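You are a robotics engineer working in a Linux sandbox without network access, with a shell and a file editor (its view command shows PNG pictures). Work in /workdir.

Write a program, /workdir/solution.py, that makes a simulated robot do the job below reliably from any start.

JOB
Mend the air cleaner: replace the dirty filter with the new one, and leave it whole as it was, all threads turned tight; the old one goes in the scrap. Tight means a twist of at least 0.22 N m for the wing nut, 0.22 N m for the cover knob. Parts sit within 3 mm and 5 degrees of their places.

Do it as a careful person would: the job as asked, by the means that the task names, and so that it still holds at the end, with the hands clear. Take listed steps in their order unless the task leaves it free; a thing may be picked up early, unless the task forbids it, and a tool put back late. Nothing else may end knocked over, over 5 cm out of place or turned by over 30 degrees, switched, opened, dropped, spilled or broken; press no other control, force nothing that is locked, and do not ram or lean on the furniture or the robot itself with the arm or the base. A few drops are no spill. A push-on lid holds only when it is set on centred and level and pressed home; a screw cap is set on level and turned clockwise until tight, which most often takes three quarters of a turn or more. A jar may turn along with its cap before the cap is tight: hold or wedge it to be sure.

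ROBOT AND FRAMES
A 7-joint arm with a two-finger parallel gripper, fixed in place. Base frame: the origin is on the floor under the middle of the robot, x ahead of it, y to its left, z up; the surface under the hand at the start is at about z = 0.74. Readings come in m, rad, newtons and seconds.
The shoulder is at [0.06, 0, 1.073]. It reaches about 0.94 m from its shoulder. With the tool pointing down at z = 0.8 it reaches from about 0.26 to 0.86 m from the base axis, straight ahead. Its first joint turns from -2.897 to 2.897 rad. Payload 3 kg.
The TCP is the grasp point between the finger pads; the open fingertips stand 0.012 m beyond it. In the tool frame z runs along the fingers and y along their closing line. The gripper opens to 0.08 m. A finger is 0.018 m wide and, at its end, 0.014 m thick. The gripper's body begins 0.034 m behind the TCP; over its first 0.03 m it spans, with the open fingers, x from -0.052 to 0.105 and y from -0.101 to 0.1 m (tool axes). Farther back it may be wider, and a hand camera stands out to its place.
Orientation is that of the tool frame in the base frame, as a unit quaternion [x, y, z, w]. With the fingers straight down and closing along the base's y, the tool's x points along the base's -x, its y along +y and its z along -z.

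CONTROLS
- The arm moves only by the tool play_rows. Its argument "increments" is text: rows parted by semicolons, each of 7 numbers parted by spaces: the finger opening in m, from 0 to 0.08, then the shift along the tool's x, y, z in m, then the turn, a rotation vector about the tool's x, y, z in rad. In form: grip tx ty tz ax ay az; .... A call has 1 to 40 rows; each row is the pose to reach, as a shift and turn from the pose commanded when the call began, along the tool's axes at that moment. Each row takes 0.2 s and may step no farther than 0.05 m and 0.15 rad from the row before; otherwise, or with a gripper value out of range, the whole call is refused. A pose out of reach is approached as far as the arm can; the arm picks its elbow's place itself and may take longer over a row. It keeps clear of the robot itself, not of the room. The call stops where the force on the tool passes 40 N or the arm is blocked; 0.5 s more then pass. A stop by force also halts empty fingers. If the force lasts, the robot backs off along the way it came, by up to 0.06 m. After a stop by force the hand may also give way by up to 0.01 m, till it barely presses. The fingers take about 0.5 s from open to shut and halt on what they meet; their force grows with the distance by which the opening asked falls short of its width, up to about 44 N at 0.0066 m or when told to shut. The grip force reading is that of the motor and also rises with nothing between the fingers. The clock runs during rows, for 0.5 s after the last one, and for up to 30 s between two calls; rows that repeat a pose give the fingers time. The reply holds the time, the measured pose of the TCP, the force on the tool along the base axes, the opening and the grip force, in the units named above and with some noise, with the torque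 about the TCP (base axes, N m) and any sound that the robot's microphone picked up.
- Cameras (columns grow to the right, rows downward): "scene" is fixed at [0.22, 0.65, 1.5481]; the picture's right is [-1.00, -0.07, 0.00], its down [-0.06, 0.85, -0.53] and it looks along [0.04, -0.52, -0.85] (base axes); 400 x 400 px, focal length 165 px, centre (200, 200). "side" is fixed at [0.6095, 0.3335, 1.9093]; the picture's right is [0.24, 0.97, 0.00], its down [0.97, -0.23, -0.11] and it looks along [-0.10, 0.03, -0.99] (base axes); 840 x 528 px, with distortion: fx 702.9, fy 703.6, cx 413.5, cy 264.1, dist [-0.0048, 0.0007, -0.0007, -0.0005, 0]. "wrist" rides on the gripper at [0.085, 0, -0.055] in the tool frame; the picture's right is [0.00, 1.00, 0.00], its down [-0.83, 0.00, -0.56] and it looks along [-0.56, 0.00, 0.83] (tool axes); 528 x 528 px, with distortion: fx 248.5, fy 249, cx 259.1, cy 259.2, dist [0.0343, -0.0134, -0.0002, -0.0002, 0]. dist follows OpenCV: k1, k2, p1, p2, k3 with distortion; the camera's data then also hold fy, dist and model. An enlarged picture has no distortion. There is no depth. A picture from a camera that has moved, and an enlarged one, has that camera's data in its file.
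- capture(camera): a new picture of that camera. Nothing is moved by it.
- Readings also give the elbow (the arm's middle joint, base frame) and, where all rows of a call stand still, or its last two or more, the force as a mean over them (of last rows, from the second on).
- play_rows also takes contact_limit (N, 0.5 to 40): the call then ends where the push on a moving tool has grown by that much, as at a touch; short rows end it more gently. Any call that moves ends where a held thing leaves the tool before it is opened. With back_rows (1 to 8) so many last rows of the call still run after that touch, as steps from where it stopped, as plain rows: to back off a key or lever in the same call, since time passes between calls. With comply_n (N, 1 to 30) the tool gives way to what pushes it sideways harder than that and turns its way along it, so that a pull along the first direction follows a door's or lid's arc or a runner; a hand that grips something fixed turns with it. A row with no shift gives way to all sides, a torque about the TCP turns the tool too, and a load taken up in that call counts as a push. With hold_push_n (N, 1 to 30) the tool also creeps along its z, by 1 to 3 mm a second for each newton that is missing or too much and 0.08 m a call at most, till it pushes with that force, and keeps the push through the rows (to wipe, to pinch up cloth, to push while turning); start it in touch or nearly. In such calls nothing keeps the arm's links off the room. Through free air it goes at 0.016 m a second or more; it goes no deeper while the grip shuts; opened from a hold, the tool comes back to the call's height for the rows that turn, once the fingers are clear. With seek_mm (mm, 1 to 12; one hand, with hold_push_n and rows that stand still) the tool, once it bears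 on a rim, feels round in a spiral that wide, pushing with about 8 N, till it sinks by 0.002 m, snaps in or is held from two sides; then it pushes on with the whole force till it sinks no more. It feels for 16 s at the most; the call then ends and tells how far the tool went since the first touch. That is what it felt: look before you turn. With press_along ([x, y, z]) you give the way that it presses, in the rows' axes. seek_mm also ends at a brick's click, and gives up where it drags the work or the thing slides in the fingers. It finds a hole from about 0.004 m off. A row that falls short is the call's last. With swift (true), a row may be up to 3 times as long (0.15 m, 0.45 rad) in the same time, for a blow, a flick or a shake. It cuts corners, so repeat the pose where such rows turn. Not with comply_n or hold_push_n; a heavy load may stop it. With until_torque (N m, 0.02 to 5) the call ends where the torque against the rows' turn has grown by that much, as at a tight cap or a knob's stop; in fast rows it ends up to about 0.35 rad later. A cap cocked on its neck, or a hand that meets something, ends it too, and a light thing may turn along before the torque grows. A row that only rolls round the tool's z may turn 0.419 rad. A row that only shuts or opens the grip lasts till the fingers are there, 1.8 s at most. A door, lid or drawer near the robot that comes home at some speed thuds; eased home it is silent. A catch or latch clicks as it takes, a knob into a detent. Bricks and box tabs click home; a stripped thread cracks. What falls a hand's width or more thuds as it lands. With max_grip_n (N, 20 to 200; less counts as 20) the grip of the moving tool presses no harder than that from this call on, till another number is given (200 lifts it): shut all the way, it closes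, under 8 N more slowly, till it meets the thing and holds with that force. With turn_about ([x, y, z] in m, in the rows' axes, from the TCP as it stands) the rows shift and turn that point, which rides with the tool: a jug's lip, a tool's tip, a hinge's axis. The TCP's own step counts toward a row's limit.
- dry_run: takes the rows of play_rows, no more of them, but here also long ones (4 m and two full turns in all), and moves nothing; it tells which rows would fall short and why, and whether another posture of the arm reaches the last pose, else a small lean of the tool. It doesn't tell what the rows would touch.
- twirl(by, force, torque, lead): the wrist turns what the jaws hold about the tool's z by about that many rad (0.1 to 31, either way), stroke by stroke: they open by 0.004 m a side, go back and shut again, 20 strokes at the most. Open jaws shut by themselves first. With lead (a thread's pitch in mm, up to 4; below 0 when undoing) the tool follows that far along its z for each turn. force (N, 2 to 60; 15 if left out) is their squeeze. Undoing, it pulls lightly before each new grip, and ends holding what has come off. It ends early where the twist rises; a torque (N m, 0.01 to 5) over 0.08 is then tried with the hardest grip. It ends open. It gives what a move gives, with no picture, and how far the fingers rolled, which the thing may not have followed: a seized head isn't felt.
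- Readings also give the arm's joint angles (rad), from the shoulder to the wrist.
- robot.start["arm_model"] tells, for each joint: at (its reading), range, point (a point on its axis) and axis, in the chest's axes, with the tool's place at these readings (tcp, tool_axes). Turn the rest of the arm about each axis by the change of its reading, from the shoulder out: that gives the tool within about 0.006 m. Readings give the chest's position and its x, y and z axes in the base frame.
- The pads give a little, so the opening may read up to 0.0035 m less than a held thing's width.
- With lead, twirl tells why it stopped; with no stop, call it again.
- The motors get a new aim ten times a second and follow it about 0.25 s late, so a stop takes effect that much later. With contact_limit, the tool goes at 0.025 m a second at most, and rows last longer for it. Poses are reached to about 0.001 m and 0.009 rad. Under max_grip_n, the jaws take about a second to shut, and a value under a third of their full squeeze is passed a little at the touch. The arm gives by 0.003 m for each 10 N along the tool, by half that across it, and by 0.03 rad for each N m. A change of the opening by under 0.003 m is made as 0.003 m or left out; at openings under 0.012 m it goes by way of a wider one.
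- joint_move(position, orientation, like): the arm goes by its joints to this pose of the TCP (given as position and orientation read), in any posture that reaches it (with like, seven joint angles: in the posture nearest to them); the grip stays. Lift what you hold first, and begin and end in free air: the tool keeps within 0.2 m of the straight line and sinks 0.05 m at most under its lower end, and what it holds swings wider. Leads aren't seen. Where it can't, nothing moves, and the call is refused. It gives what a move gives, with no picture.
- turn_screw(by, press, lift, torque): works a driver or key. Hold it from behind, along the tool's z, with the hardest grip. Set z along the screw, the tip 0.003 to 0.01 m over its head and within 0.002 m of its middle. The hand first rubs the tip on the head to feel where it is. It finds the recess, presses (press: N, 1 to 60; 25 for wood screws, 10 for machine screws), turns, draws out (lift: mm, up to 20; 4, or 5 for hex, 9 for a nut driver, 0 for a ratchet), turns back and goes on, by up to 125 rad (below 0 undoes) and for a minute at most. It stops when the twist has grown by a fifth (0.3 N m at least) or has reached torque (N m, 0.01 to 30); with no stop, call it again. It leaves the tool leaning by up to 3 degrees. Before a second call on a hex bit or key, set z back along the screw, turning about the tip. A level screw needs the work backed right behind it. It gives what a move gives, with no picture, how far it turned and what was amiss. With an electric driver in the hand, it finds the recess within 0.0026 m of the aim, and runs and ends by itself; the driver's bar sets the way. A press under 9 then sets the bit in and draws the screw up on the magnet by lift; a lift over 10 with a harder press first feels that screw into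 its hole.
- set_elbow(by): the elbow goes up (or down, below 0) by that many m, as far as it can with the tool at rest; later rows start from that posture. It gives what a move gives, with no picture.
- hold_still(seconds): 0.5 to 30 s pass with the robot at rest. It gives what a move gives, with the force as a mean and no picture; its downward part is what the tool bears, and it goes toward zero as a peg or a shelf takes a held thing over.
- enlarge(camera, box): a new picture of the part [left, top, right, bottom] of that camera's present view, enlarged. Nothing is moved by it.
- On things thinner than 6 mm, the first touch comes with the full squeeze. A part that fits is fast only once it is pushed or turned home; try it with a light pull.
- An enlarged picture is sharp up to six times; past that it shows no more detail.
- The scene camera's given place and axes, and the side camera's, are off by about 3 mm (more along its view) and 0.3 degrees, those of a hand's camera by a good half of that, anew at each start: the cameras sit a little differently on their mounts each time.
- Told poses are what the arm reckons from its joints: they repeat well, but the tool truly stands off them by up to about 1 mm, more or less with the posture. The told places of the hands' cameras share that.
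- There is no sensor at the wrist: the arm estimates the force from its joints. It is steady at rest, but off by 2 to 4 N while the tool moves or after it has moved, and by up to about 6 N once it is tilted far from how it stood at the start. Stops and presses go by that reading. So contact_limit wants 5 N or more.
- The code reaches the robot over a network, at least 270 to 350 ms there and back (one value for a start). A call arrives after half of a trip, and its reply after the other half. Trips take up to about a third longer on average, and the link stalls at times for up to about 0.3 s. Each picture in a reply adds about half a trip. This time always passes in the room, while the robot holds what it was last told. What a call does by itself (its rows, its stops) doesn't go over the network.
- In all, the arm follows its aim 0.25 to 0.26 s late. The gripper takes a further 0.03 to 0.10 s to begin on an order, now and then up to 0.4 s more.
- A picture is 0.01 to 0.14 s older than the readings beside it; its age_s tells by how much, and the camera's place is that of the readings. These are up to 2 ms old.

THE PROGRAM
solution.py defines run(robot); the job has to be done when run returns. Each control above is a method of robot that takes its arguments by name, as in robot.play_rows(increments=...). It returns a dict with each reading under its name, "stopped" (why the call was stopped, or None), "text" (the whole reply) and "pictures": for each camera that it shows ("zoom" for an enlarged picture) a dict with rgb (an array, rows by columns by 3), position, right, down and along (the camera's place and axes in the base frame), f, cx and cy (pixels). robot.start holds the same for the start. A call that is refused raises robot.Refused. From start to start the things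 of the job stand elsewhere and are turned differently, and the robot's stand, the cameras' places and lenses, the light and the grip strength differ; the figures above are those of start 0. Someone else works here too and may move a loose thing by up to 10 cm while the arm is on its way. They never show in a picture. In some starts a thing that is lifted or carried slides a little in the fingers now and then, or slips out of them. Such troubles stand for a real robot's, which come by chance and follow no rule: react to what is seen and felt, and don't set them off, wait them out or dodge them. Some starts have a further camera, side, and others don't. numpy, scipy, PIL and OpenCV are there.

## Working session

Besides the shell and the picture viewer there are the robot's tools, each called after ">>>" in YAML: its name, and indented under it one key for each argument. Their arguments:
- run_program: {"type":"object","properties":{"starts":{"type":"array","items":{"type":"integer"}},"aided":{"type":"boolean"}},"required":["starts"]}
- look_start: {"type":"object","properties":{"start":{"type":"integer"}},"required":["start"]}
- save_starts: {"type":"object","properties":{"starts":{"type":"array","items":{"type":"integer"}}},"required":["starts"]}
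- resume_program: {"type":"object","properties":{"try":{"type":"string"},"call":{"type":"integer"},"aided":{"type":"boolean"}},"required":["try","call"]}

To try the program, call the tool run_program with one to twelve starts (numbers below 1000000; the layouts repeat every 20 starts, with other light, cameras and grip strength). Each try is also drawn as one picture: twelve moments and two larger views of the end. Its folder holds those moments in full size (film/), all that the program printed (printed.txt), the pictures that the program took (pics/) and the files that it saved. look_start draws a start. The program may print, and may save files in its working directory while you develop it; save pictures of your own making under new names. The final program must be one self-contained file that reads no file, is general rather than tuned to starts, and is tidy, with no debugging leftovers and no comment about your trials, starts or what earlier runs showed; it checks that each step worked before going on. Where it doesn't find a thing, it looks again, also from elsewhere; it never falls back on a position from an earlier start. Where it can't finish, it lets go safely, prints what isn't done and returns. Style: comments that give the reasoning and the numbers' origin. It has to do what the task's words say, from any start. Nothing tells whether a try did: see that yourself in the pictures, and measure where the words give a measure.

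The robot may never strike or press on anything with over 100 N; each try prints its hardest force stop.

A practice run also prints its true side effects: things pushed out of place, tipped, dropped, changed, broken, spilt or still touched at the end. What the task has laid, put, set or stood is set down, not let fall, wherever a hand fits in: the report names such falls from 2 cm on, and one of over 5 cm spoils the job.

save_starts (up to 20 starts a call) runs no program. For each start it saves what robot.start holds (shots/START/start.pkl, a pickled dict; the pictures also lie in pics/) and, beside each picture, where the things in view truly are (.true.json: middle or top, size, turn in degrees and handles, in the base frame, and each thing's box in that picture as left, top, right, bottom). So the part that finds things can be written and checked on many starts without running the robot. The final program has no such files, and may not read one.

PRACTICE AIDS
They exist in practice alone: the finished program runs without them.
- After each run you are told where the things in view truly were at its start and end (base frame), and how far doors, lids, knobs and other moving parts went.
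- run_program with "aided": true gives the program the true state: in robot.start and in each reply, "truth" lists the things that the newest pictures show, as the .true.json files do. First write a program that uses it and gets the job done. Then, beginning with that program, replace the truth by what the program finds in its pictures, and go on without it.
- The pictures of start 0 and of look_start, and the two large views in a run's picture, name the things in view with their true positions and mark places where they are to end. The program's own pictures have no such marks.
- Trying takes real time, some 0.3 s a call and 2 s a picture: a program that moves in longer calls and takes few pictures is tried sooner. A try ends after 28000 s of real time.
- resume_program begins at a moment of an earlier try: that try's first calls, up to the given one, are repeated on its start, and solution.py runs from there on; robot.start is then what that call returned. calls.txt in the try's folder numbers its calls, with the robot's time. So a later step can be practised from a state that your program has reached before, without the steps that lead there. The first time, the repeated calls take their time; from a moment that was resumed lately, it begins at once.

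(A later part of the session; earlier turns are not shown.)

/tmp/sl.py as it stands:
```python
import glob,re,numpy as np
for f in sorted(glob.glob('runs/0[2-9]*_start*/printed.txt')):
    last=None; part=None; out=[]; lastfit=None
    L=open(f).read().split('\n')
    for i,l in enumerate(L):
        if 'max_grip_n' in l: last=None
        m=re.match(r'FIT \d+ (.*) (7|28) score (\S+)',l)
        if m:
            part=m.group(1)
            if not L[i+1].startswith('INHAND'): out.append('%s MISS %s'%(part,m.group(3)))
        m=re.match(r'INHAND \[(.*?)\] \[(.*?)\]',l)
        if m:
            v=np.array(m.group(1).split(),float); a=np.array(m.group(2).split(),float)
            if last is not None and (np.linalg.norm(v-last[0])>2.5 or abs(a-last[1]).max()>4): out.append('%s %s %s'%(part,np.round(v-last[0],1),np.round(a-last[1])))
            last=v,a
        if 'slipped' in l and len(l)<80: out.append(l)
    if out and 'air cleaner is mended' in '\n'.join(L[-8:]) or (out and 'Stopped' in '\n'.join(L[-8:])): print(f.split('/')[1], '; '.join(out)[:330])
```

>>> run_program:
  starts: [73,74,75,76,77,78,79,81,82,83,87]

```text
start 73: the program ran to its end; ended at 959 s after 434 calls; force stops 0; side effects: none; picture: runs/043_start73/film.png
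truly, at the start (base frame, m): filter middle [0.351, 0.418, 0.756], turned 84.0 degrees; filter cover middle [0.442, 0.583, 0.817], turned -45.0 degrees; cover knob middle [0.442, 0.583, 0.862], turned -45.0 degrees; scrap top [0.601, 0.424, 0.744], turned -45.0 degrees
truly, at the end (base frame, m): filter middle [0.441, 0.584, 0.8], turned 82.0 degrees; filter cover middle [0.442, 0.583, 0.817], turned -45.0 degrees; cover knob middle [0.442, 0.583, 0.862], turned -39.0 degrees; dirty filter middle [0.604, 0.426, 0.76], turned -52.0 degrees; scrap top [0.601, 0.424, 0.744], turned -45.0 degrees; scrap tray middle [0.601, 0.424, 0.755], turned -45.0 degrees
11 0.4231 0.7385] tilt 2.1 
FIT 73 dirty filter 1 score 0.75 [0.6107 0.4252 0.7392] tilt 0.7 
STEP take_off dirty filter 948.0
STEP find scrap tray 948.0
    950.9 [0.2772 0.4228 1.0499] [43.8  0.1  0.1]  -> [0.2776, 0.4224, 1.05] F [-2.1, 0.3, 0.6] Tz -0.01 g 0.08 0.1 q [10  2 57 17]  
    951.9 [0.2772 0.4228 1.08  ] [43.8  0.1  0.1]  -> [0.2775, 0.4231, 1.0806] F [-1.5, 0.0, -0.3] Tz -0.12 g 0.08 0.1 q [10  2 61 17]  
UNWOUND 952.9 [-0.001  0.     0.    -0.001  0.002  0.006] [0.909, -0.223, 0.182, 2.292, 0.04, 1.073, 0.302]
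    955.8 [0.277  0.4229 1.02  ] [43.9  0.   0. ]  -> [0.2775, 0.423, 1.02] F [-2.1, 0.5, 1.6] Tz -0.05 g 0.08 0.0 q [11  2 52 17]  
FIT 75 scrap tray 30 score 0.75 [0.6004 0.4228 0.7388] tilt 2.1 
The air cleaner is mended.
    958.3 [0.2772 0.4229 1.02  ] [43.8  0.  -0.1]  -> [0.2775, 0.423, 1.0201] F [-2.1, 0.6, 1.5] Tz -0.06 g 0.054 0.0 q [11  2 52 17]  
    959.3 [0.2772 0.4229 1.02  ] [43.8  0.  -0.1]  -> [0.2775, 0.423, 1.0201] F [-2.2, 0.5, 1.5] Tz -0.06 g 0.054 0.1 q [11  2 52 17]  
                                                                                                                                                                                                                                                                                                                                                                                                                                                                                                                                                                                                                                                                                                                                                                                                                                                                                                                                                                                                                                                                                                                                                                                                                                                                                                                                                                                                                                                        
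dirty filter: it slipped in the fingers / The air cleaner is mended.

start 74: the program ran to its end; ended at 1006 s after 449 calls; force stops 0; side effects: none; picture: runs/043_start74/film.png
truly, at the start (base frame, m): filter middle [0.511, 0.512, 0.756], turned -42.0 degrees; filter cover middle [0.477, 0.619, 0.817], turned -45.0 degrees; cover knob middle [0.477, 0.619, 0.862], turned -45.0 degrees; scrap top [0.636, 0.46, 0.744], turned -45.0 degrees; scrap tray middle [0.636, 0.46, 0.755], turned -45.0 degrees
truly, at the end (base frame, m): filter middle [0.477, 0.62, 0.8], turned -162.0 degrees; filter cover middle [0.477, 0.619, 0.817], turned -45.0 degrees; cover knob middle [0.477, 0.619, 0.862], turned -29.0 degrees; dirty filter middle [0.639, 0.463, 0.76], turned -60.0 degrees; scrap top [0.636, 0.46, 0.744], turned -45.0 degrees; scrap tray middle [0.636, 0.46, 0.755], turned -45.0 degrees
.6403 0.4634 0.7335] tilt 1.9 
FIT 78 dirty filter 1 score 0.75 [0.6432 0.4656 0.7392] tilt 0.9 
STEP take_off dirty filter 992.9
STEP find scrap tray 992.9
    996.1 [0.3137 0.4571 1.0499] [44.9 -0.1  0. ]  -> [0.3139, 0.4568, 1.0494] F [-0.2, -1.0, 0.8] Tz 0.09 g 0.08 0.1 q [17  1 57 15]  
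    997.2 [0.3137 0.4571 1.08  ] [44.9 -0.1  0. ]  -> [0.3137, 0.4573, 1.0803] F [1.0, 0.9, -0.6] Tz 0.19 g 0.08 0.0 q [17  1 62 15]  
UNWOUND 998.4 [ 0.     0.     0.    -0.    -0.004  0.002] [0.763, -0.086, 0.295, 2.142, 0.024, 1.077, 0.262]
   1001.5 [0.3136 0.4571 1.02  ] [44.9  0.   0. ]  -> [0.3134, 0.4567, 1.02] F [-1.2, -0.1, 0.8] Tz 0.25 g 0.08 0.0 q [17  1 54 16]  
FIT 80 scrap tray 30 score 0.74 [0.6402 0.4631 0.7338] tilt 1.8 
The air cleaner is mended.
   1004.3 [0.3135 0.4569 1.02  ] [44.9  0.1 -0. ]  -> [0.3134, 0.4568, 1.0201] F [-1.1, -0.1, 0.8] Tz 0.25 g 0.054 0.0 q [17  1 54 16]  
   1005.4 [0.3135 0.4569 1.02  ] [44.9  0.1 -0. ]  -> [0.3134, 0.4567, 1.0201] F [-1.1, -0.1, 0.9] Tz 0.24 g 0.054 0.0 q [17  1 54 16]  
                                                                                                                                                                                                                                                                                                                                                                                                                                                                                                                                                                                                                                                                                                                                                                                                                                                                                                                                                                                                                                                                                                                                                                                                                                                                                                                                                                                                                                                        
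wing nut: it is not where it was / The air cleaner is mended.

start 75: the program ran to its end; ended at 917 s after 399 calls; force stops 0; side effects: none; picture: runs/043_start75/film.png
truly, at the start (base frame, m): filter middle [0.286, 0.762, 0.756], turned 107.0 degrees; filter cover middle [0.371, 0.654, 0.817], turned -45.0 degrees; cover knob middle [0.371, 0.654, 0.862], turned -45.0 degrees; scrap top [0.53, 0.495, 0.744], turned -45.0 degrees; scrap tray middle [0.53, 0.495, 0.755], turned -45.0 degrees
truly, at the end (base frame, m): filter middle [0.372, 0.653, 0.8], turned 91.0 degrees; filter cover middle [0.372, 0.653, 0.817], turned -45.0 degrees; cover knob middle [0.371, 0.654, 0.862], turned -55.0 degrees; dirty filter middle [0.533, 0.496, 0.76], turned -36.0 degrees; scrap top [0.53, 0.495, 0.744], turned -45.0 degrees; scrap tray middle [0.53, 0.495, 0.755], turned -45.0 degrees
]  
FIT 64 scrap tray 30 score 0.73 [0.5345 0.4965 0.7369] tilt 0.8 
FIT 65 dirty filter 1 score 0.78 [0.5377 0.4965 0.7414] tilt 0.8 
STEP take_off dirty filter 905.0
STEP find scrap tray 905.0
    908.1 [0.206  0.4937 1.0499] [44.3  0.   0. ]  -> [0.2061, 0.4941, 1.0501] F [0.8, -0.7, -2.7] Tz -0.04 g 0.0795 0.0 q [20  2 57 28]  
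    909.2 [0.206  0.4937 1.08  ] [44.3  0.   0. ]  -> [0.206, 0.4939, 1.0796] F [0.9, 0.9, -0.4] Tz 0.15 g 0.0795 0.0 q [20  2 62 28]  
UNWOUND 910.3 [-0.     0.001 -0.001  0.     0.001  0.002] [0.93, -0.108, 0.344, 2.166, 0.04, 1.079, 0.48]
    913.2 [0.2061 0.4935 1.02  ] [44.3  0.   0. ]  -> [0.206, 0.4931, 1.021] F [0.4, 1.0, 0.2] Tz 0.01 g 0.0795 0.0 q [20  1 53 28]  
FIT 67 scrap tray 30 score 0.73 [0.5336 0.496  0.7371] tilt 1.1 
The air cleaner is mended.
    915.7 [0.2061 0.4933 1.0204] [44.3  0.   0. ]  -> [0.206, 0.4932, 1.0211] F [0.3, 0.9, 0.3] Tz 0.02 g 0.0535 0.0 q [20  1 53 28]  
    916.8 [0.2061 0.4933 1.0204] [44.3  0.   0. ]  -> [0.206, 0.4932, 1.0211] F [0.3, 1.0, 0.3] Tz 0.01 g 0.0535 0.1 q [20  1 53 28]  
                                                                                                                                                                                                                                                                                                                                                                                                                                                                                                                                                                                                                                                                                                                                                                                                                                                                                                                                                                                                                                                                                                                                                                                                                                                                                                                                                                                                                                                        
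The air cleaner is mended.

start 76: the program ran to its end; ended at 948 s after 408 calls; force stops 0; side effects: none; picture: runs/043_start76/film.png
truly, at the start (base frame, m): filter middle [0.259, 0.699, 0.756], turned 167.0 degrees; filter cover middle [0.477, 0.619, 0.817], turned -45.0 degrees; cover knob middle [0.477, 0.619, 0.862], turned -45.0 degrees; scrap top [0.636, 0.46, 0.744], turned -45.0 degrees
truly, at the end (base frame, m): filter middle [0.477, 0.618, 0.8], turned -148.0 degrees; filter cover middle [0.476, 0.619, 0.817], turned -43.0 degrees; cover knob middle [0.477, 0.619, 0.862], turned -45.0 degrees; dirty filter middle [0.64, 0.46, 0.76], turned -60.0 degrees; scrap top [0.636, 0.46, 0.744], turned -45.0 degrees; scrap tray middle [0.636, 0.46, 0.755], turned -45.0 degrees
T 66 scrap tray 30 score 0.75 [0.6416 0.4616 0.7342] tilt 1.7 
FIT 67 dirty filter 1 score 0.75 [0.6448 0.4611 0.7402] tilt 0.8 
STEP take_off dirty filter 935.7
STEP find scrap tray 935.7
    938.8 [0.3148 0.4564 1.0498] [44.9  0.1  0. ]  -> [0.3148, 0.4565, 1.0488] F [-0.9, 1.9, -1.8] Tz -0.07 g 0.08 0.1 q [14  1 58 15]  
    939.9 [0.3148 0.4564 1.08  ] [44.9  0.1  0. ]  -> [0.3148, 0.4562, 1.0801] F [0.5, 0.6, -1.6] Tz -0.09 g 0.08 0.0 q [14  1 62 15]  
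UNWOUND 940.9 [ 0.     0.    -0.     0.001  0.005  0.002] [0.806, -0.079, 0.25, 2.136, 0.023, 1.087, 0.262]
    943.9 [0.3147 0.4561 1.02  ] [44.9  0.   0. ]  -> [0.3149, 0.4563, 1.0202] F [0.7, 0.3, -0.5] Tz -0.02 g 0.08 0.2 q [15  0 53 16]  
FIT 69 scrap tray 30 score 0.74 [0.6415 0.4612 0.7345] tilt 1.6 
The air cleaner is mended.
    946.5 [0.3148 0.4562 1.0201] [44.9 -0.1 -0. ]  -> [0.3149, 0.4563, 1.0202] F [0.9, 0.3, -0.5] Tz -0.02 g 0.054 0.1 q [15  0 53 16]  
    947.6 [0.3148 0.4562 1.0201] [44.9 -0.1 -0. ]  -> [0.3149, 0.4563, 1.0202] F [0.9, 0.4, -0.5] Tz -0.02 g 0.054 0.1 q [15  0 53 16]  
                                                                                                                                                                                                                                                                                                                                                                                                                                                                                                                                                                                                                                                                                                                                                                                                                                                                                                                                                                                                                                                                                                                                                                                                                                                                                                                                                                                                                                                        
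The air cleaner is mended.

start 77: the program ran to its end; ended at 932 s after 420 calls; force stops 0; side effects: none; picture: runs/043_start77/film.png
truly, at the start (base frame, m): filter middle [0.286, 0.67, 0.756], turned -82.0 degrees; filter cover middle [0.442, 0.513, 0.817], turned -45.0 degrees; cover knob middle [0.442, 0.513, 0.862], turned -45.0 degrees; scrap top [0.601, 0.354, 0.744], turned -45.0 degrees
truly, at the end (base frame, m): filter middle [0.442, 0.512, 0.8], turned -82.0 degrees; filter cover middle [0.442, 0.512, 0.817], turned -46.0 degrees; cover knob middle [0.442, 0.513, 0.862], turned -26.0 degrees; dirty filter middle [0.6, 0.356, 0.76], turned -66.0 degrees; scrap top [0.601, 0.354, 0.744], turned -45.0 degrees; scrap tray middle [0.601, 0.354, 0.755], turned -45.0 degrees
.356  0.7419] tilt 2.4 
FIT 75 dirty filter 1 score 0.74 [0.6047 0.3576 0.7386] tilt 0.8 
STEP take_off dirty filter 920.7
STEP find scrap tray 920.7
    923.5 [0.2808 0.348  1.0502] [45.5  0.   0. ]  -> [0.2806, 0.348, 1.0494] F [-0.4, 0.2, 0.9] Tz 0.17 g 0.0796 0.1 q [10  5 57  8]  
    924.5 [0.2808 0.348  1.08  ] [45.5  0.   0. ]  -> [0.2808, 0.3478, 1.0805] F [0.4, 0.1, 0.1] Tz 0.11 g 0.0796 0.1 q [10  5 62  8]  
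UNWOUND 925.5 [-0.    -0.     0.     0.     0.003  0.001] [0.819, -0.426, 0.173, 2.48, 0.079, 1.084, 0.143]
    928.3 [0.2808 0.3481 1.02  ] [45.5  0.   0. ]  -> [0.2807, 0.3485, 1.0199] F [0.9, 0.4, 1.8] Tz 0.19 g 0.0796 0.0 q [11  5 52  8]  
FIT 77 scrap tray 30 score 0.74 [0.5967 0.3562 0.7424] tilt 2.5 
The air cleaner is mended.
    930.7 [0.2808 0.3482 1.02  ] [45.5  0.   0. ]  -> [0.2806, 0.3484, 1.0199] F [0.9, 0.3, 1.8] Tz 0.21 g 0.0536 0.1 q [11  5 52  8]  
    931.7 [0.2808 0.3482 1.02  ] [45.5  0.   0. ]  -> [0.2806, 0.3484, 1.0199] F [0.9, 0.3, 1.9] Tz 0.22 g 0.0536 0.0 q [11  5 52  8]  
                                                                                                                                                                                                                                                                                                                                                                                                                                                                                                                                                                                                                                                                                                                                                                                                                                                                                                                                                                                                                                                                                                                                                                                                                                                                                                                                                                                                                                                        
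filter cover: it slipped in the fingers / The air cleaner is mended.

start 78: the program ran to its end; ended at 994 s after 445 calls; force stops 0; side effects: none; picture: runs/043_start78/film.png
truly, at the start (base frame, m): filter middle [0.244, 0.625, 0.756], turned -60.0 degrees; filter cover middle [0.336, 0.548, 0.817], turned -45.0 degrees; cover knob middle [0.336, 0.548, 0.862], turned -45.0 degrees; scrap top [0.495, 0.389, 0.744], turned -45.0 degrees
truly, at the end (base frame, m): filter middle [0.335, 0.549, 0.8], turned -60.0 degrees; filter cover middle [0.336, 0.548, 0.817], turned -40.0 degrees; cover knob middle [0.336, 0.548, 0.862], turned -13.0 degrees; dirty filter middle [0.499, 0.392, 0.76], turned -60.0 degrees; scrap top [0.495, 0.389, 0.744], turned -45.0 degrees; scrap tray middle [0.495, 0.389, 0.755], turned -45.0 degrees
] tilt 2.3 
FIT 79 dirty filter 1 score 0.77 [0.5054 0.3938 0.7412] tilt 0.6 
STEP take_off dirty filter 981.7
STEP find scrap tray 981.7
    984.8 [0.1726 0.3866 1.05  ] [44.7 -0.1 -0. ]  -> [0.1732, 0.3869, 1.0506] F [-0.1, -0.9, -0.5] Tz -0.09 g 0.0796 0.1 q [ 7  3 57 27]  
    985.8 [0.1726 0.3866 1.08  ] [44.7 -0.1 -0. ]  -> [0.1731, 0.3869, 1.0801] F [0.1, 0.0, -0.4] Tz -0.01 g 0.0796 0.1 q [ 7  3 62 26]  
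UNWOUND 987.0 [-0.    -0.     0.    -0.001 -0.004 -0.   ] [1.157, -0.457, 0.122, 2.51, 0.058, 1.084, 0.461]
    990.0 [0.1723 0.3865 1.02  ] [44.7  0.   0. ]  -> [0.1724, 0.3868, 1.0198] F [1.1, -0.3, 0.8] Tz -0.07 g 0.0796 0.1 q [ 8  4 52 26]  
FIT 81 scrap tray 30 score 0.78 [0.492  0.3921 0.7445] tilt 2.4 
The air cleaner is mended.
    993.0 [0.1724 0.3866 1.0199] [44.7  0.1 -0.1]  -> [0.1724, 0.3868, 1.0199] F [1.1, -0.4, 0.7] Tz -0.07 g 0.0536 0.0 q [ 8  4 52 26]  
    994.2 [0.1724 0.3866 1.0199] [44.7  0.1 -0.1]  -> [0.1724, 0.3868, 1.0199] F [1.1, -0.5, 0.6] Tz -0.07 g 0.0536 0.1 q [ 8  4 52 26]  
                                                                                                                                                                                                                                                                                                                                                                                                                                                                                                                                                                                                                                                                                                                                                                                                                                                                                                                                                                                                                                                                                                                                                                                                                                                                                                                                                                                                                                                        
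wing nut: it has shifted in the fingers / The air cleaner is mended.

start 79: the program ran to its end; ended at 927 s after 399 calls; force stops 0; side effects: none; picture: runs/043_start79/film.png
truly, at the start (base frame, m): filter middle [0.21, 0.422, 0.756], turned -22.0 degrees; filter cover middle [0.336, 0.548, 0.817], turned -45.0 degrees; cover knob middle [0.336, 0.548, 0.862], turned -45.0 degrees; scrap top [0.495, 0.389, 0.744], turned -45.0 degrees; scrap tray middle [0.495, 0.389, 0.755], turned -45.0 degrees
truly, at the end (base frame, m): filter middle [0.335, 0.548, 0.8], turned -22.0 degrees; filter cover middle [0.335, 0.548, 0.817], turned -45.0 degrees; cover knob middle [0.336, 0.548, 0.862], turned -32.0 degrees; dirty filter middle [0.498, 0.391, 0.76], turned -45.0 degrees; scrap top [0.495, 0.389, 0.744], turned -45.0 degrees; scrap tray middle [0.495, 0.389, 0.755], turned -45.0 degrees
64 scrap tray 30 score 0.73 [0.5005 0.3908 0.7347] tilt 1.7 
FIT 65 dirty filter 1 score 0.77 [0.504  0.3916 0.7404] tilt 0.8 
STEP take_off dirty filter 914.7
STEP find scrap tray 914.7
    917.9 [0.1655 0.3937 1.0501] [42.   0.  -0.1]  -> [0.1655, 0.3935, 1.0504] F [1.1, 0.4, 0.0] Tz -0.07 g 0.0798 0.1 q [ 8  4 57 30]  
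    918.9 [0.1655 0.3937 1.08  ] [42.   0.  -0.1]  -> [0.165, 0.3929, 1.0793] F [0.6, 1.8, -1.4] Tz -0.24 g 0.0798 0.0 q [ 8  4 62 30]  
UNWOUND 920.0 [ 0.     0.    -0.001 -0.004  0.    -0.004] [1.164, -0.438, 0.133, 2.496, 0.068, 1.08, 0.522]
    923.0 [0.1654 0.3936 1.02  ] [42.1  0.   0. ]  -> [0.1655, 0.3925, 1.0207] F [0.3, 2.0, -0.4] Tz 0.08 g 0.0798 0.1 q [ 9  4 52 30]  
FIT 67 scrap tray 30 score 0.72 [0.5007 0.391  0.7346] tilt 1.7 
The air cleaner is mended.
    925.6 [0.1654 0.3932 1.0203] [42.2  0.   0.1]  -> [0.1654, 0.3925, 1.0207] F [0.2, 2.0, -0.3] Tz 0.07 g 0.0536 0.0 q [ 9  4 52 30]  
    926.7 [0.1654 0.3932 1.0203] [42.2  0.   0.1]  -> [0.1654, 0.3925, 1.0207] F [0.2, 2.0, -0.3] Tz 0.07 g 0.0536 0.1 q [ 9  4 52 30]  
                                                                                                                                                                                                                                                                                                                                                                                                                                                                                                                                                                                                                                                                                                                                                                                                                                                                                                                                                                                                                                                                                                                                                                                                                                                                                                                                                                                                                                                        
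The air cleaner is mended.

start 81: the program ran to its end; ended at 987 s after 444 calls; force stops 0; side effects: none; picture: runs/043_start81/film.png
truly, at the start (base frame, m): filter middle [0.301, 0.604, 0.756], turned -130.0 degrees; filter cover middle [0.513, 0.583, 0.817], turned -45.0 degrees; cover knob middle [0.513, 0.583, 0.862], turned -45.0 degrees; scrap top [0.672, 0.424, 0.744], turned -45.0 degrees
truly, at the end (base frame, m): filter middle [0.512, 0.582, 0.8], turned 35.0 degrees; filter cover middle [0.512, 0.583, 0.817], turned -43.0 degrees; cover knob middle [0.513, 0.583, 0.862], turned -39.0 degrees; dirty filter middle [0.673, 0.426, 0.76], turned -60.0 degrees; scrap top [0.672, 0.424, 0.744], turned -45.0 degrees; scrap tray middle [0.672, 0.424, 0.755], turned -45.0 degrees
.7438] tilt 2.4 
FIT 82 dirty filter 1 score 0.78 [0.6796 0.4258 0.7405] tilt 0.5 
STEP take_off dirty filter 975.0
STEP find scrap tray 975.0
    978.2 [0.3465 0.4243 1.0501] [43.7 -0.   0. ]  -> [0.3466, 0.4243, 1.0496] F [-0.1, 0.7, -2.0] Tz 0.05 g 0.0801 0.0 q [15  1 57 11]  
    979.2 [0.3465 0.4243 1.08  ] [43.7 -0.   0. ]  -> [0.3465, 0.4243, 1.0795] F [-0.1, 0.3, -0.7] Tz -0.07 g 0.0801 0.1 q [15  2 62 11]  
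UNWOUND 980.3 [-0.     0.    -0.     0.002 -0.002  0.001] [0.714, -0.117, 0.255, 2.178, 0.033, 1.075, 0.187]
    983.4 [0.3464 0.4241 1.02  ] [43.7  0.   0. ]  -> [0.3468, 0.4232, 1.0206] F [-0.2, 1.6, -0.7] Tz 0.1 g 0.0801 0.0 q [15  1 53 11]  
FIT 84 scrap tray 30 score 0.78 [0.669  0.4259 0.7439] tilt 2.3 
The air cleaner is mended.
    986.0 [0.3466 0.4238 1.0202] [43.7  0.   0. ]  -> [0.3466, 0.4234, 1.0198] F [0.2, 1.4, -1.9] Tz 0.16 g 0.054 0.1 q [15  1 53 11]  
    987.0 [0.3466 0.4238 1.0202] [43.7  0.   0. ]  -> [0.3466, 0.4235, 1.0198] F [0.2, 1.5, -1.9] Tz 0.17 g 0.054 0.1 q [15  1 53 11]  
                                                                                                                                                                                                                                                                                                                                                                                                                                                                                                                                                                                                                                                                                                                                                                                                                                                                                                                                                                                                                                                                                                                                                                                                                                                                                                                                                                                                                                                        
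filter cover: it slipped in the fingers / The air cleaner is mended.

start 82: the program ran to its end; ended at 923 s after 404 calls; force stops 0; side effects: none; picture: runs/043_start82/film.png
truly, at the start (base frame, m): filter middle [0.583, 0.253, 0.756], turned -9.0 degrees; filter cover middle [0.575, 0.1, 0.817], turned -90.0 degrees; cover knob middle [0.575, 0.1, 0.862], turned -90.0 degrees; scrap top [0.575, -0.125, 0.744], turned -90.0 degrees; scrap tray middle [0.575, -0.125, 0.755], turned -90.0 degrees
truly, at the end (base frame, m): filter middle [0.576, 0.1, 0.8], turned 6.0 degrees; filter cover middle [0.574, 0.1, 0.817], turned -90.0 degrees; cover knob middle [0.575, 0.1, 0.862], turned -84.0 degrees; dirty filter middle [0.577, -0.122, 0.76], turned -105.0 degrees; scrap top [0.575, -0.125, 0.744], turned -90.0 degrees; scrap tray middle [0.575, -0.125, 0.755], turned -90.0 degrees
crap tray 30 score 0.79 [ 0.5755 -0.1213  0.7434] tilt 2.6 
FIT 66 dirty filter 1 score 0.77 [ 0.5824 -0.1249  0.7404] tilt 0.9 
STEP take_off dirty filter 910.5
STEP find scrap tray 910.5
    913.6 [0.3461 0.1038 1.0501] [-1.2  0.1 -0. ]  -> [0.3459, 0.1033, 1.0502] F [0.7, 0.0, -2.0] Tz -0.04 g 0.08 0.1 q [16 13 65 10]  
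    914.6 [0.3461 0.1038 1.08  ] [-1.2  0.1 -0. ]  -> [0.3461, 0.1033, 1.0799] F [1.1, -0.3, -1.8] Tz 0.01 g 0.08 0.1 q [15 12 70 10]  
UNWOUND 915.7 [ 0.     0.     0.     0.004  0.006 -0.002] [0.047, -0.833, 0.267, 2.745, 0.213, 1.222, 0.171]
    918.8 [0.3458 0.104  1.02  ] [-1.3  0.   0. ]  -> [0.3457, 0.1039, 1.02] F [1.0, -1.4, 0.3] Tz 0.14 g 0.08 0.0 q [17 14 59 10]  
FIT 68 scrap tray 30 score 0.77 [ 0.5758 -0.1214  0.743 ] tilt 2.5 
The air cleaner is mended.
    921.3 [0.3458 0.1039 1.02  ] [-1.4 -0.1  0.1]  -> [0.3457, 0.1038, 1.0201] F [1.1, -1.5, 0.6] Tz 0.15 g 0.0541 0.1 q [17 14 59 10]  
    922.5 [0.3458 0.1039 1.02  ] [-1.4 -0.1  0.1]  -> [0.3457, 0.1038, 1.0201] F [1.0, -1.6, 0.4] Tz 0.14 g 0.0541 0.0 q [17 14 59 10]  
                                                                                                                                                                                                                                                                                                                                                                                                                                                                                                                                                                                                                                                                                                                                                                                                                                                                                                                                                                                                                                                                                                                                                                                                                                                                                                                                                                                                                                                        
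The air cleaner is mended.

start 83: the program ran to its end; ended at 961 s after 435 calls; force stops 0; side effects: none; picture: runs/043_start83/film.png
truly, at the start (base frame, m): filter middle [0.121, 0.639, 0.756], turned 172.0 degrees; filter cover middle [0.371, 0.583, 0.817], turned -45.0 degrees; cover knob middle [0.371, 0.583, 0.862], turned -45.0 degrees; scrap top [0.53, 0.424, 0.744], turned -45.0 degrees
truly, at the end (base frame, m): filter middle [0.37, 0.583, 0.8], turned -141.0 degrees; filter cover middle [0.371, 0.583, 0.817], turned -47.0 degrees; cover knob middle [0.371, 0.583, 0.862], turned -66.0 degrees; dirty filter middle [0.534, 0.426, 0.76], turned -60.0 degrees; scrap top [0.53, 0.424, 0.744], turned -45.0 degrees; scrap tray middle [0.53, 0.424, 0.755], turned -45.0 degrees
47 0.4255 0.7345] tilt 1.7 
FIT 76 dirty filter 1 score 0.77 [0.5383 0.4264 0.7406] tilt 0.9 
STEP take_off dirty filter 949.2
STEP find scrap tray 949.2
    952.2 [0.2075 0.4207 1.05  ] [44.9  0.   0. ]  -> [0.2079, 0.4207, 1.0498] F [2.1, 0.3, 0.4] Tz -0.07 g 0.0796 0.1 q [ 6  2 57 24]  
    953.3 [0.2075 0.4207 1.08  ] [44.9  0.   0. ]  -> [0.2079, 0.4209, 1.0796] F [1.9, 0.7, 0.4] Tz 0.06 g 0.0796 0.0 q [ 6  2 61 24]  
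UNWOUND 954.3 [ 0.    -0.     0.001  0.006  0.001  0.002] [1.115, -0.312, 0.11, 2.381, 0.037, 1.075, 0.415]
    957.2 [0.2076 0.4211 1.02  ] [44.8  0.   0. ]  -> [0.207, 0.4215, 1.0194] F [0.7, 2.5, 2.9] Tz 0.02 g 0.0796 0.1 q [ 7  2 52 25]  
FIT 78 scrap tray 30 score 0.75 [0.535  0.4258 0.7341] tilt 1.6 
The air cleaner is mended.
    959.8 [0.2074 0.4212 1.0198] [44.7  0.   0. ]  -> [0.207, 0.4215, 1.0194] F [0.7, 2.5, 2.8] Tz 0.03 g 0.0536 0.0 q [ 7  2 52 25]  
    960.8 [0.2074 0.4212 1.0198] [44.7  0.   0. ]  -> [0.207, 0.4215, 1.0194] F [0.6, 2.5, 2.9] Tz 0.03 g 0.0536 0.1 q [ 7  2 52 25]  
                                                                                                                                                                                                                                                                                                                                                                                                                                                                                                                                                                                                                                                                                                                                                                                                                                                                                                                                                                                                                                                                                                                                                                                                                                                                                                                                                                                                                                                        
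new filter: it slipped in the fingers / The air cleaner is mended.

start 87: the program ran to its end; ended at 920 s after 406 calls; force stops 0; side effects: none; picture: runs/043_start87/film.png
truly, at the start (base frame, m): filter middle [0.327, 0.609, 0.756], turned -81.0 degrees; filter cover middle [0.407, 0.477, 0.817], turned -45.0 degrees; cover knob middle [0.407, 0.477, 0.862], turned -45.0 degrees; scrap top [0.566, 0.318, 0.744], turned -45.0 degrees
truly, at the end (base frame, m): filter middle [0.406, 0.478, 0.8], turned -81.0 degrees; filter cover middle [0.406, 0.478, 0.817], turned -45.0 degrees; cover knob middle [0.407, 0.477, 0.862], turned -30.0 degrees; dirty filter middle [0.564, 0.32, 0.76], turned -171.0 degrees; scrap top [0.566, 0.318, 0.744], turned -45.0 degrees; scrap tray middle [0.566, 0.318, 0.755], turned -45.0 degrees
2 54  7]  
FIT 66 scrap tray 30 score 0.75 [0.5604 0.3194 0.7418] tilt 2.6 
FIT 67 dirty filter 1 score 0.74 [0.5696 0.3198 0.7371] tilt 0.7 
STEP take_off dirty filter 908.5
STEP find scrap tray 908.5
    911.6 [0.2407 0.317  1.05  ] [44.  0. -0.]  -> [0.2408, 0.3175, 1.0499] F [2.2, -1.1, 1.0] Tz 0.11 g 0.0796 0.0 q [18 11 60  7]  
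    912.6 [0.2407 0.317  1.08  ] [44.  0. -0.]  -> [0.2409, 0.3175, 1.0805] F [1.2, -0.1, 0.1] Tz 0.15 g 0.0796 0.0 q [17 11 65  7]  
UNWOUND 913.6 [-0.    -0.     0.     0.002  0.    -0.   ] [0.719, -0.609, 0.304, 2.604, 0.19, 1.133, 0.122]
    916.5 [0.2403 0.317  1.02  ] [44.  0.  0.]  -> [0.2401, 0.317, 1.0197] F [1.0, -0.9, -0.7] Tz 0.27 g 0.0796 0.2 q [19 12 54  7]  
FIT 69 scrap tray 30 score 0.75 [0.5601 0.3192 0.7419] tilt 2.7 
The air cleaner is mended.
    918.9 [0.2402 0.317  1.0199] [44.  0. -0.]  -> [0.2401, 0.317, 1.0198] F [1.0, -0.8, -0.7] Tz 0.26 g 0.0534 0.0 q [19 12 54  7]  
    920.0 [0.2402 0.317  1.0199] [44.  0. -0.]  -> [0.2401, 0.317, 1.0198] F [1.0, -0.9, -0.7] Tz 0.24 g 0.0534 0.0 q [19 12 54  7]  
                                                                                                                                                                                                                                                                                                                                                                                                                                                                                                                                                                                                                                                                                                                                                                                                                                                                                                                                                                                                                                                                                                                                                                                                                                                                                                                                                                                                                                                        
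The air cleaner is mended.
```

```bash
cd /workdir; cp -r src old/src_043; grep -h TWIST runs/043_*/printed.txt | cut -c1-100; python3 /tmp/sl.py | grep 043; for s in 78 83; do echo == $s; grep -v '^DRY\|^NOREACH' runs/043_start$s/printed.txt | grep -B7 -A14 'shifted in\|slipped in the fingers$' | head -24 | cut -c1-170; done
```

```text
TWIST True [-0.1, 0.42, 0.47]
TWIST True [0.01, 0.11, 0.23, 0.86, 0.68]
TWIST True [0.43, 0.6, 0.75]
TWIST True [0.01, 0.77, 0.85]
TWIST True [0.17, 0.67, 0.81]
TWIST True [0.0, 0.53, 0.48]
TWIST True [0.07, 0.49, 0.68, 0.8]
TWIST True [0.35, 0.59, 0.43, 0.73]
TWIST True [0.22, 0.28, 0.71, 0.76]
TWIST True [0.45, 0.68, 0.67]
TWIST True [-0.09, 0.47, 0.71]
TWIST True [0.06, 0.59, 0.62]
TWIST True [-0.01, 0.51, 0.66]
TWIST True [0.04, 0.32, 0.55, 0.5]
TWIST True [0.02, 0.09, 0.61, 0.89]
TWIST True [-0.05, 0.38, 0.65]
TWIST True [0.3, 0.85, 1.05]
TWIST True [-0.02, 0.54, 0.33, 0.69]
TWIST True [0.03, 0.29, 0.54, 0.68]
TWIST True [0.25, 0.76, 0.87]
TWIST True [0.24, 0.56, 0.84, 0.95]
TWIST True [0.01, 0.66, 0.46, 0.78]
043_start73 dirty filter: it slipped in the fingers; dirty filter: it slipped in the fingers / The air cleaner is mended.
043_start77 filter cover: it slipped in the fingers; filter cover: it slipped in the fingers / The air cleaner is mended.
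043_start78 wing nut [-0.1  0.8  0.9] [-1. -5.]
043_start81 filter cover: it slipped in the fingers; filter cover: it slipped in the fingers / The air cleaner is mended.
043_start83 new filter: it slipped in the fingers; new filter: it slipped in the fingers / The air cleaner is mended.
== 78
    516.1 [0.2856 0.3875 0.7563] [57.8  0.   0. ] {'contact_limit': 5} -> [0.2853, 0.3873, 0.7561] F [0.4, 0.3, 2.1] Tz -0.13 g 0.0556 0.1 q [-1  1 11  2]  
    517.9 [0.2856 0.3875 0.7563] [57.8  0.   0. ] {'max_grip_n': 200} -> [0.2852, 0.3872, 0.7562] F [0.3, 0.4, 2.1] Tz -0.13 g 0.0386 37.0 q [-1  1 11  2]  
FIT 42 wing nut 7 score 0.84 [0.2843 0.3871 0.7407] tilt 1.4 
INHAND [ 0.6  0.8 15.5] [-0.5 -1.5]
    524.6 [0.3366 0.5489 0.8955] [89.7  0.   0. ]  -> [0.3363, 0.548, 0.8954] F [-0.1, 0.0, 0.8] Tz -0.12 g 0.0386 36.8 q [  8  -5  43 -23]  
FIT 43 wing nut 7 score 0.83 [0.3348 0.5478 0.8792] tilt 6.2 
INHAND [ 0.5  1.6 16.4] [-1.9 -6.2]
wing nut: it has shifted in the fingers
FIT 44 wing nut 7 score 0.82 [0.3348 0.548  0.879 ] tilt 6.5 
INHAND [ 0.3  1.7 16.5] [-1.6 -6.6]
CHOSE [0.286 0.386 0.757] [45. -2.  0.] room 0.036
    532.8 [0.2861 0.3858 0.7774] [89.6 -1.6  0. ]  -> [0.2863, 0.3854, 0.7779] F [0.0, 0.4, 0.2] Tz -0.04 g 0.0386 36.9 q [  5  -5  11 -27]  
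FIT 45 wing nut 7 score 0.78 [0.2847 0.3863 0.7613] tilt 6.7 
INHAND [ 0.2  1.7 16.5] [-1.5 -6.6]
    535.8 [0.2861 0.3857 0.7454] [89.6 -1.6  0. ] {'contact_limit': 5} -> [0.2864, 0.3857, 0.7576] F [-0.6, -0.3, 1.7] Tz -0.11 g 0.0386 36.9 q [  4  -6   9 -27] stopped 
    537.1 [0.2862 0.3857 0.7576] [89.6 -1.6 -0. ]  -> [0.2864, 0.3857, 0.7576] F [0.0, 0.1, 0.3] Tz -0.11 g 0.0556 0.0 q [  4  -6   9 -27]  
    538.4 [0.2862 0.3844 0.8026] [89.6 -1.6 -0. ]  -> [0.286, 0.3838, 0.8021] F [0.6, 0.3, -0.7] Tz -0.07 g 0.0556 0.2 q [  7  -4  15 -28]  
FIT 46 wing nut 30 score 0.82 [0.285  0.3873 0.7391] tilt 0.3 
STEP find wing nut 538.4
    540.2 [0.2861 0.3833 0.8324] [89.7 -1.6 -0.1]  -> [0.2868, 0.3828, 0.8318] F [0.2, 0.9, -0.1] Tz -0.04 g 0.0556 0.0 q [  9  -2  19 -30]  
    542.6 [0.2861 0.3833 1.08  ] [89.7 -1.6 -0.1]  -> [0.2868, 0.3838, 1.0801] F [-0.3, -0.3, 0.1] Tz -0.16 g 0.0556 0.0 q [ 10   5  60 -34]  
UNWOUND 545.1 [-0.     0.     0.    -0.005 -0.002  0.001] [1.162, -0.454, 0.119, 2.506, 0.056, 1.086, 0.468]
--
UNWOUND 987.0 [-0.    -0.     0.    -0.001 -0.004 -0.   ] [1.157, -0.457, 0.122, 2.51, 0.058, 1.084, 0.461]
== 83
FIT 35 new filter 1 score 0.97 [0.1201 0.639  0.7393] tilt 0.6 
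    466.1 [0.0973 0.6392 0.794 ] [179.8  35.    0. ]  -> [0.0964, 0.6386, 0.7947] F [0.9, 0.6, 0.0] Tz 0.12 g 0.074 0.1 q [ 11 -55  56 -48]  
    468.8 [0.1174 0.6391 0.7654] [179.8  35.   -0. ] {'contact_limit': 5} -> [0.1174, 0.6391, 0.7655] F [1.2, 0.7, 1.4] Tz -0.01 g 0.074 0.0 q [ 10 -57  53 -47]  
    470.5 [0.1174 0.6391 0.7654] [179.8  35.   -0. ] {'max_grip_n': 200} -> [0.1171, 0.6391, 0.7655] F [1.3, 0.7, 1.3] Tz 0.01 g 0.0547 33.8 q [ 10 -57  53 -47]  
FIT 36 new filter 7 score 0.88 [0.1203 0.6392 0.7397] tilt 0.4 
INHAND [-11.8  -0.1  23.4] [35.2  0.1]
    478.3 [0.3668 0.5823 0.9059] [194.8  35.    0. ]  -> [0.2839, 0.6004, 0.8633] F [0.8, 1.0, -0.2] Tz 0.01 g 0.0 26.9 q [  7 -63  39 -65]  
new filter: it slipped in the fingers
    479.8 [0.2839 0.6005 0.8632] [190.1  34.9  -0.1]  -> [0.2839, 0.6004, 0.8633] F [0.8, 1.1, -0.1] Tz 0.01 g 0.074 0.0 q [  7 -63  39 -65]  
STEP find new filter 479.8
    480.8 [0.267  0.5975 0.8878] [190.1  34.9  -0.1]  -> [0.2672, 0.5963, 0.8877] F [2.0, 1.0, 0.0] Tz 0.2 g 0.074 0.0 q [  8 -61  41 -66]  
    482.7 [0.267  0.5975 1.08  ] [190.1  34.9  -0.1]  -> [0.2679, 0.5968, 1.0801] F [1.4, 0.2, -0.8] Tz 0.2 g 0.074 0.0 q [ 15 -44  54 -88]  
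UNWOUND 486.3 [ 0.    -0.     0.    -0.002  0.    -0.   ] [1.115, -0.314, 0.11, 2.384, 0.038, 1.072, 0.421]
    489.4 [0.2076 0.4211 1.02  ] [44.8  0.   0. ]  -> [0.2077, 0.4211, 1.0196] F [2.0, 2.2, 0.9] Tz 0.03 g 0.08 0.1 q [ 7  2 52 24]  
FIT 38 scrap tray 30 score 0.75 [0.535  0.4259 0.7343] tilt 1.6 
FIT 39 new filter 1 score 0.00 [0.3691 0.565  0.7816] tilt 2.1 
FIT 40 new filter 2 score 0.80 [0.2737 0.6075 0.7391] tilt 1.3 
STEP put_on new filter 489.4
STEP find new filter 489.4
    493.2 [0.2076 0.4211 1.0498] [44.8  0.   0. ]  -> [0.2075, 0.4209, 1.0494] F [0.3, 0.6, -1.5] Tz -0.03 g 0.08 0.0 q [ 7  2 56 24]  
    494.2 [0.2076 0.4211 1.08  ] [44.8  0.   0. ]  -> [0.2076, 0.4211, 1.08] F [1.1, 1.3, 0.2] Tz -0.01 g 0.08 0.0 q [ 7  3 61 24]  
UNWOUND 495.3 [-0.     0.    -0.     0.002  0.    -0.   ] [1.098, -0.314, 0.129, 2.384, 0.044, 1.07, 0.415]
```

```bash
cd /workdir; for f in src/[a-f]_*.py; do awk -v f=$f 'length>120{print f":"NR": "$0}' $f; done; python3 -m pyflakes final.py 2>&1 | head; python3 - <<'EOF'
import re,collections
s=open('/workdir/final.py').read()
names=re.findall(r'def (\w+)',s)+re.findall(r'^([A-Z_]+)\b.*=',s,re.M)+re.findall(r'self\.(\w+) =',s)
print([n for n in set(names) if len(re.findall(r'\b'+n+r'\b',s))<2])
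EOF
```

```text
src/b_parts.py:80: KNOB = Part('cover knob', knob_shape(), ((31, 55), (0.52, 1), (0.35, 1)), (0, 1, 3), range(0, 60, 15), (65, 90), (0, 30),
src/c_arm.py:195:             self.reading = self.robot.joint_move(position=pose[:3].tolist(), orientation=attitude(pose).as_quat().tolist(),
src/d_view.py:195:     maps = np.array([cv2.dilate(edges, np.ones((cell + 2, cell + 2)))[cell // 2::cell, cell // 2::cell] for edges in maps])
src/d_view.py:198:     windows = sliding_window_view(np.pad(maps, ((0, 0), (span, span + 1), (span, span + 1))), (2 * span + 1,) * 2, (1, 2))
src/e_eyes.py:24:             view = View(self.robot.enlarge(camera='wrist', box=[x - half, y - half, x + half, y + half])['pictures']['zoom'])
src/f_job.py:11: LOOKOUTS = (-0.23, 0, 0), (-0.18, -0.18, 0), (-0.18, 0.18, 0), (0, 0, 150), (-0.08, 0, 0), (-0.1, -0.1, 90), (-0.1, 0.1, -80)
src/f_job.py:57:                 walls = [((x, 0, 0), (0, 0.075)) for x in (-0.058, 0.058)] + [((0, y, 0), (0.06, 0)) for y in (-0.073, 0.073)]
src/f_job.py:58:                 blocks += [Block(place.foot + place.turn.apply(middle), top, 0.003, half, place.yaw) for middle, half in walls]
src/f_job.py:71:         if part is self.part and not any(self.is_on_stud(other) and other.seat == part.seat != COVER.seat for other in others):
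src/f_job.py:80:             if clearance(place.middle(part)[None], self.fixed_blocks()) > -0.02:    # deeper in, it is the engine's own edges
src/f_job.py:112:                         apart(point, self.at[part].middle(part)) < 0.025 for point in self.eyes.sightings(view, part, {})[:2]):
src/f_job.py:173:             if deg(-100) <= pose[3] - azimuth(pose) <= deg(185) and hand[:, 2].min() > floor:    # the last joint's range
src/f_job.py:176:                     ranked.append((cost + 10 * flips_wrist(pose) + 1000 * max(0, 0.005 - room) + 20 * max(0, 0.03 - room), pose))
src/f_job.py:188:         """The hand's yaw at the stud. A tipped hand leans away from the engine, but 30 degrees off the forearm's line."""
src/f_job.py:227:                 swing, tilt_left = abs(wrap(upright - part.pitch)), abs(upright - np.clip(upright, PITCHES[1], PITCHES[-2]))
src/f_job.py:281:                 if (gap > 0.003 or not behind) and all(clearance(body + share * way, blocks) > 0 for share in (0.2, 0.5, 1)):
src/f_job.py:402:         spots = [self.point(ahead, left, BENCH) for ahead in np.arange(-0.23, -0.02, 0.02) for left in np.arange(-0.34, 0.35, 0.02)]
src/f_job.py:466:             place = self.eyes.fit(view, KNOB, standing(KNOB, self.on_stud(KNOB.seat)), [0.01] * 3 + [0.005, 0.005, 0.1], 0.012)
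src/f_job.py:646:             poses = [self.holding_pose(foot, arm.pose[3] - turn, pitch) for turn in np.linspace(0, swing, 1 + int(swing / 0.13))]
python3.13: No module named pyflakes
['__post_init__', 'run']
```

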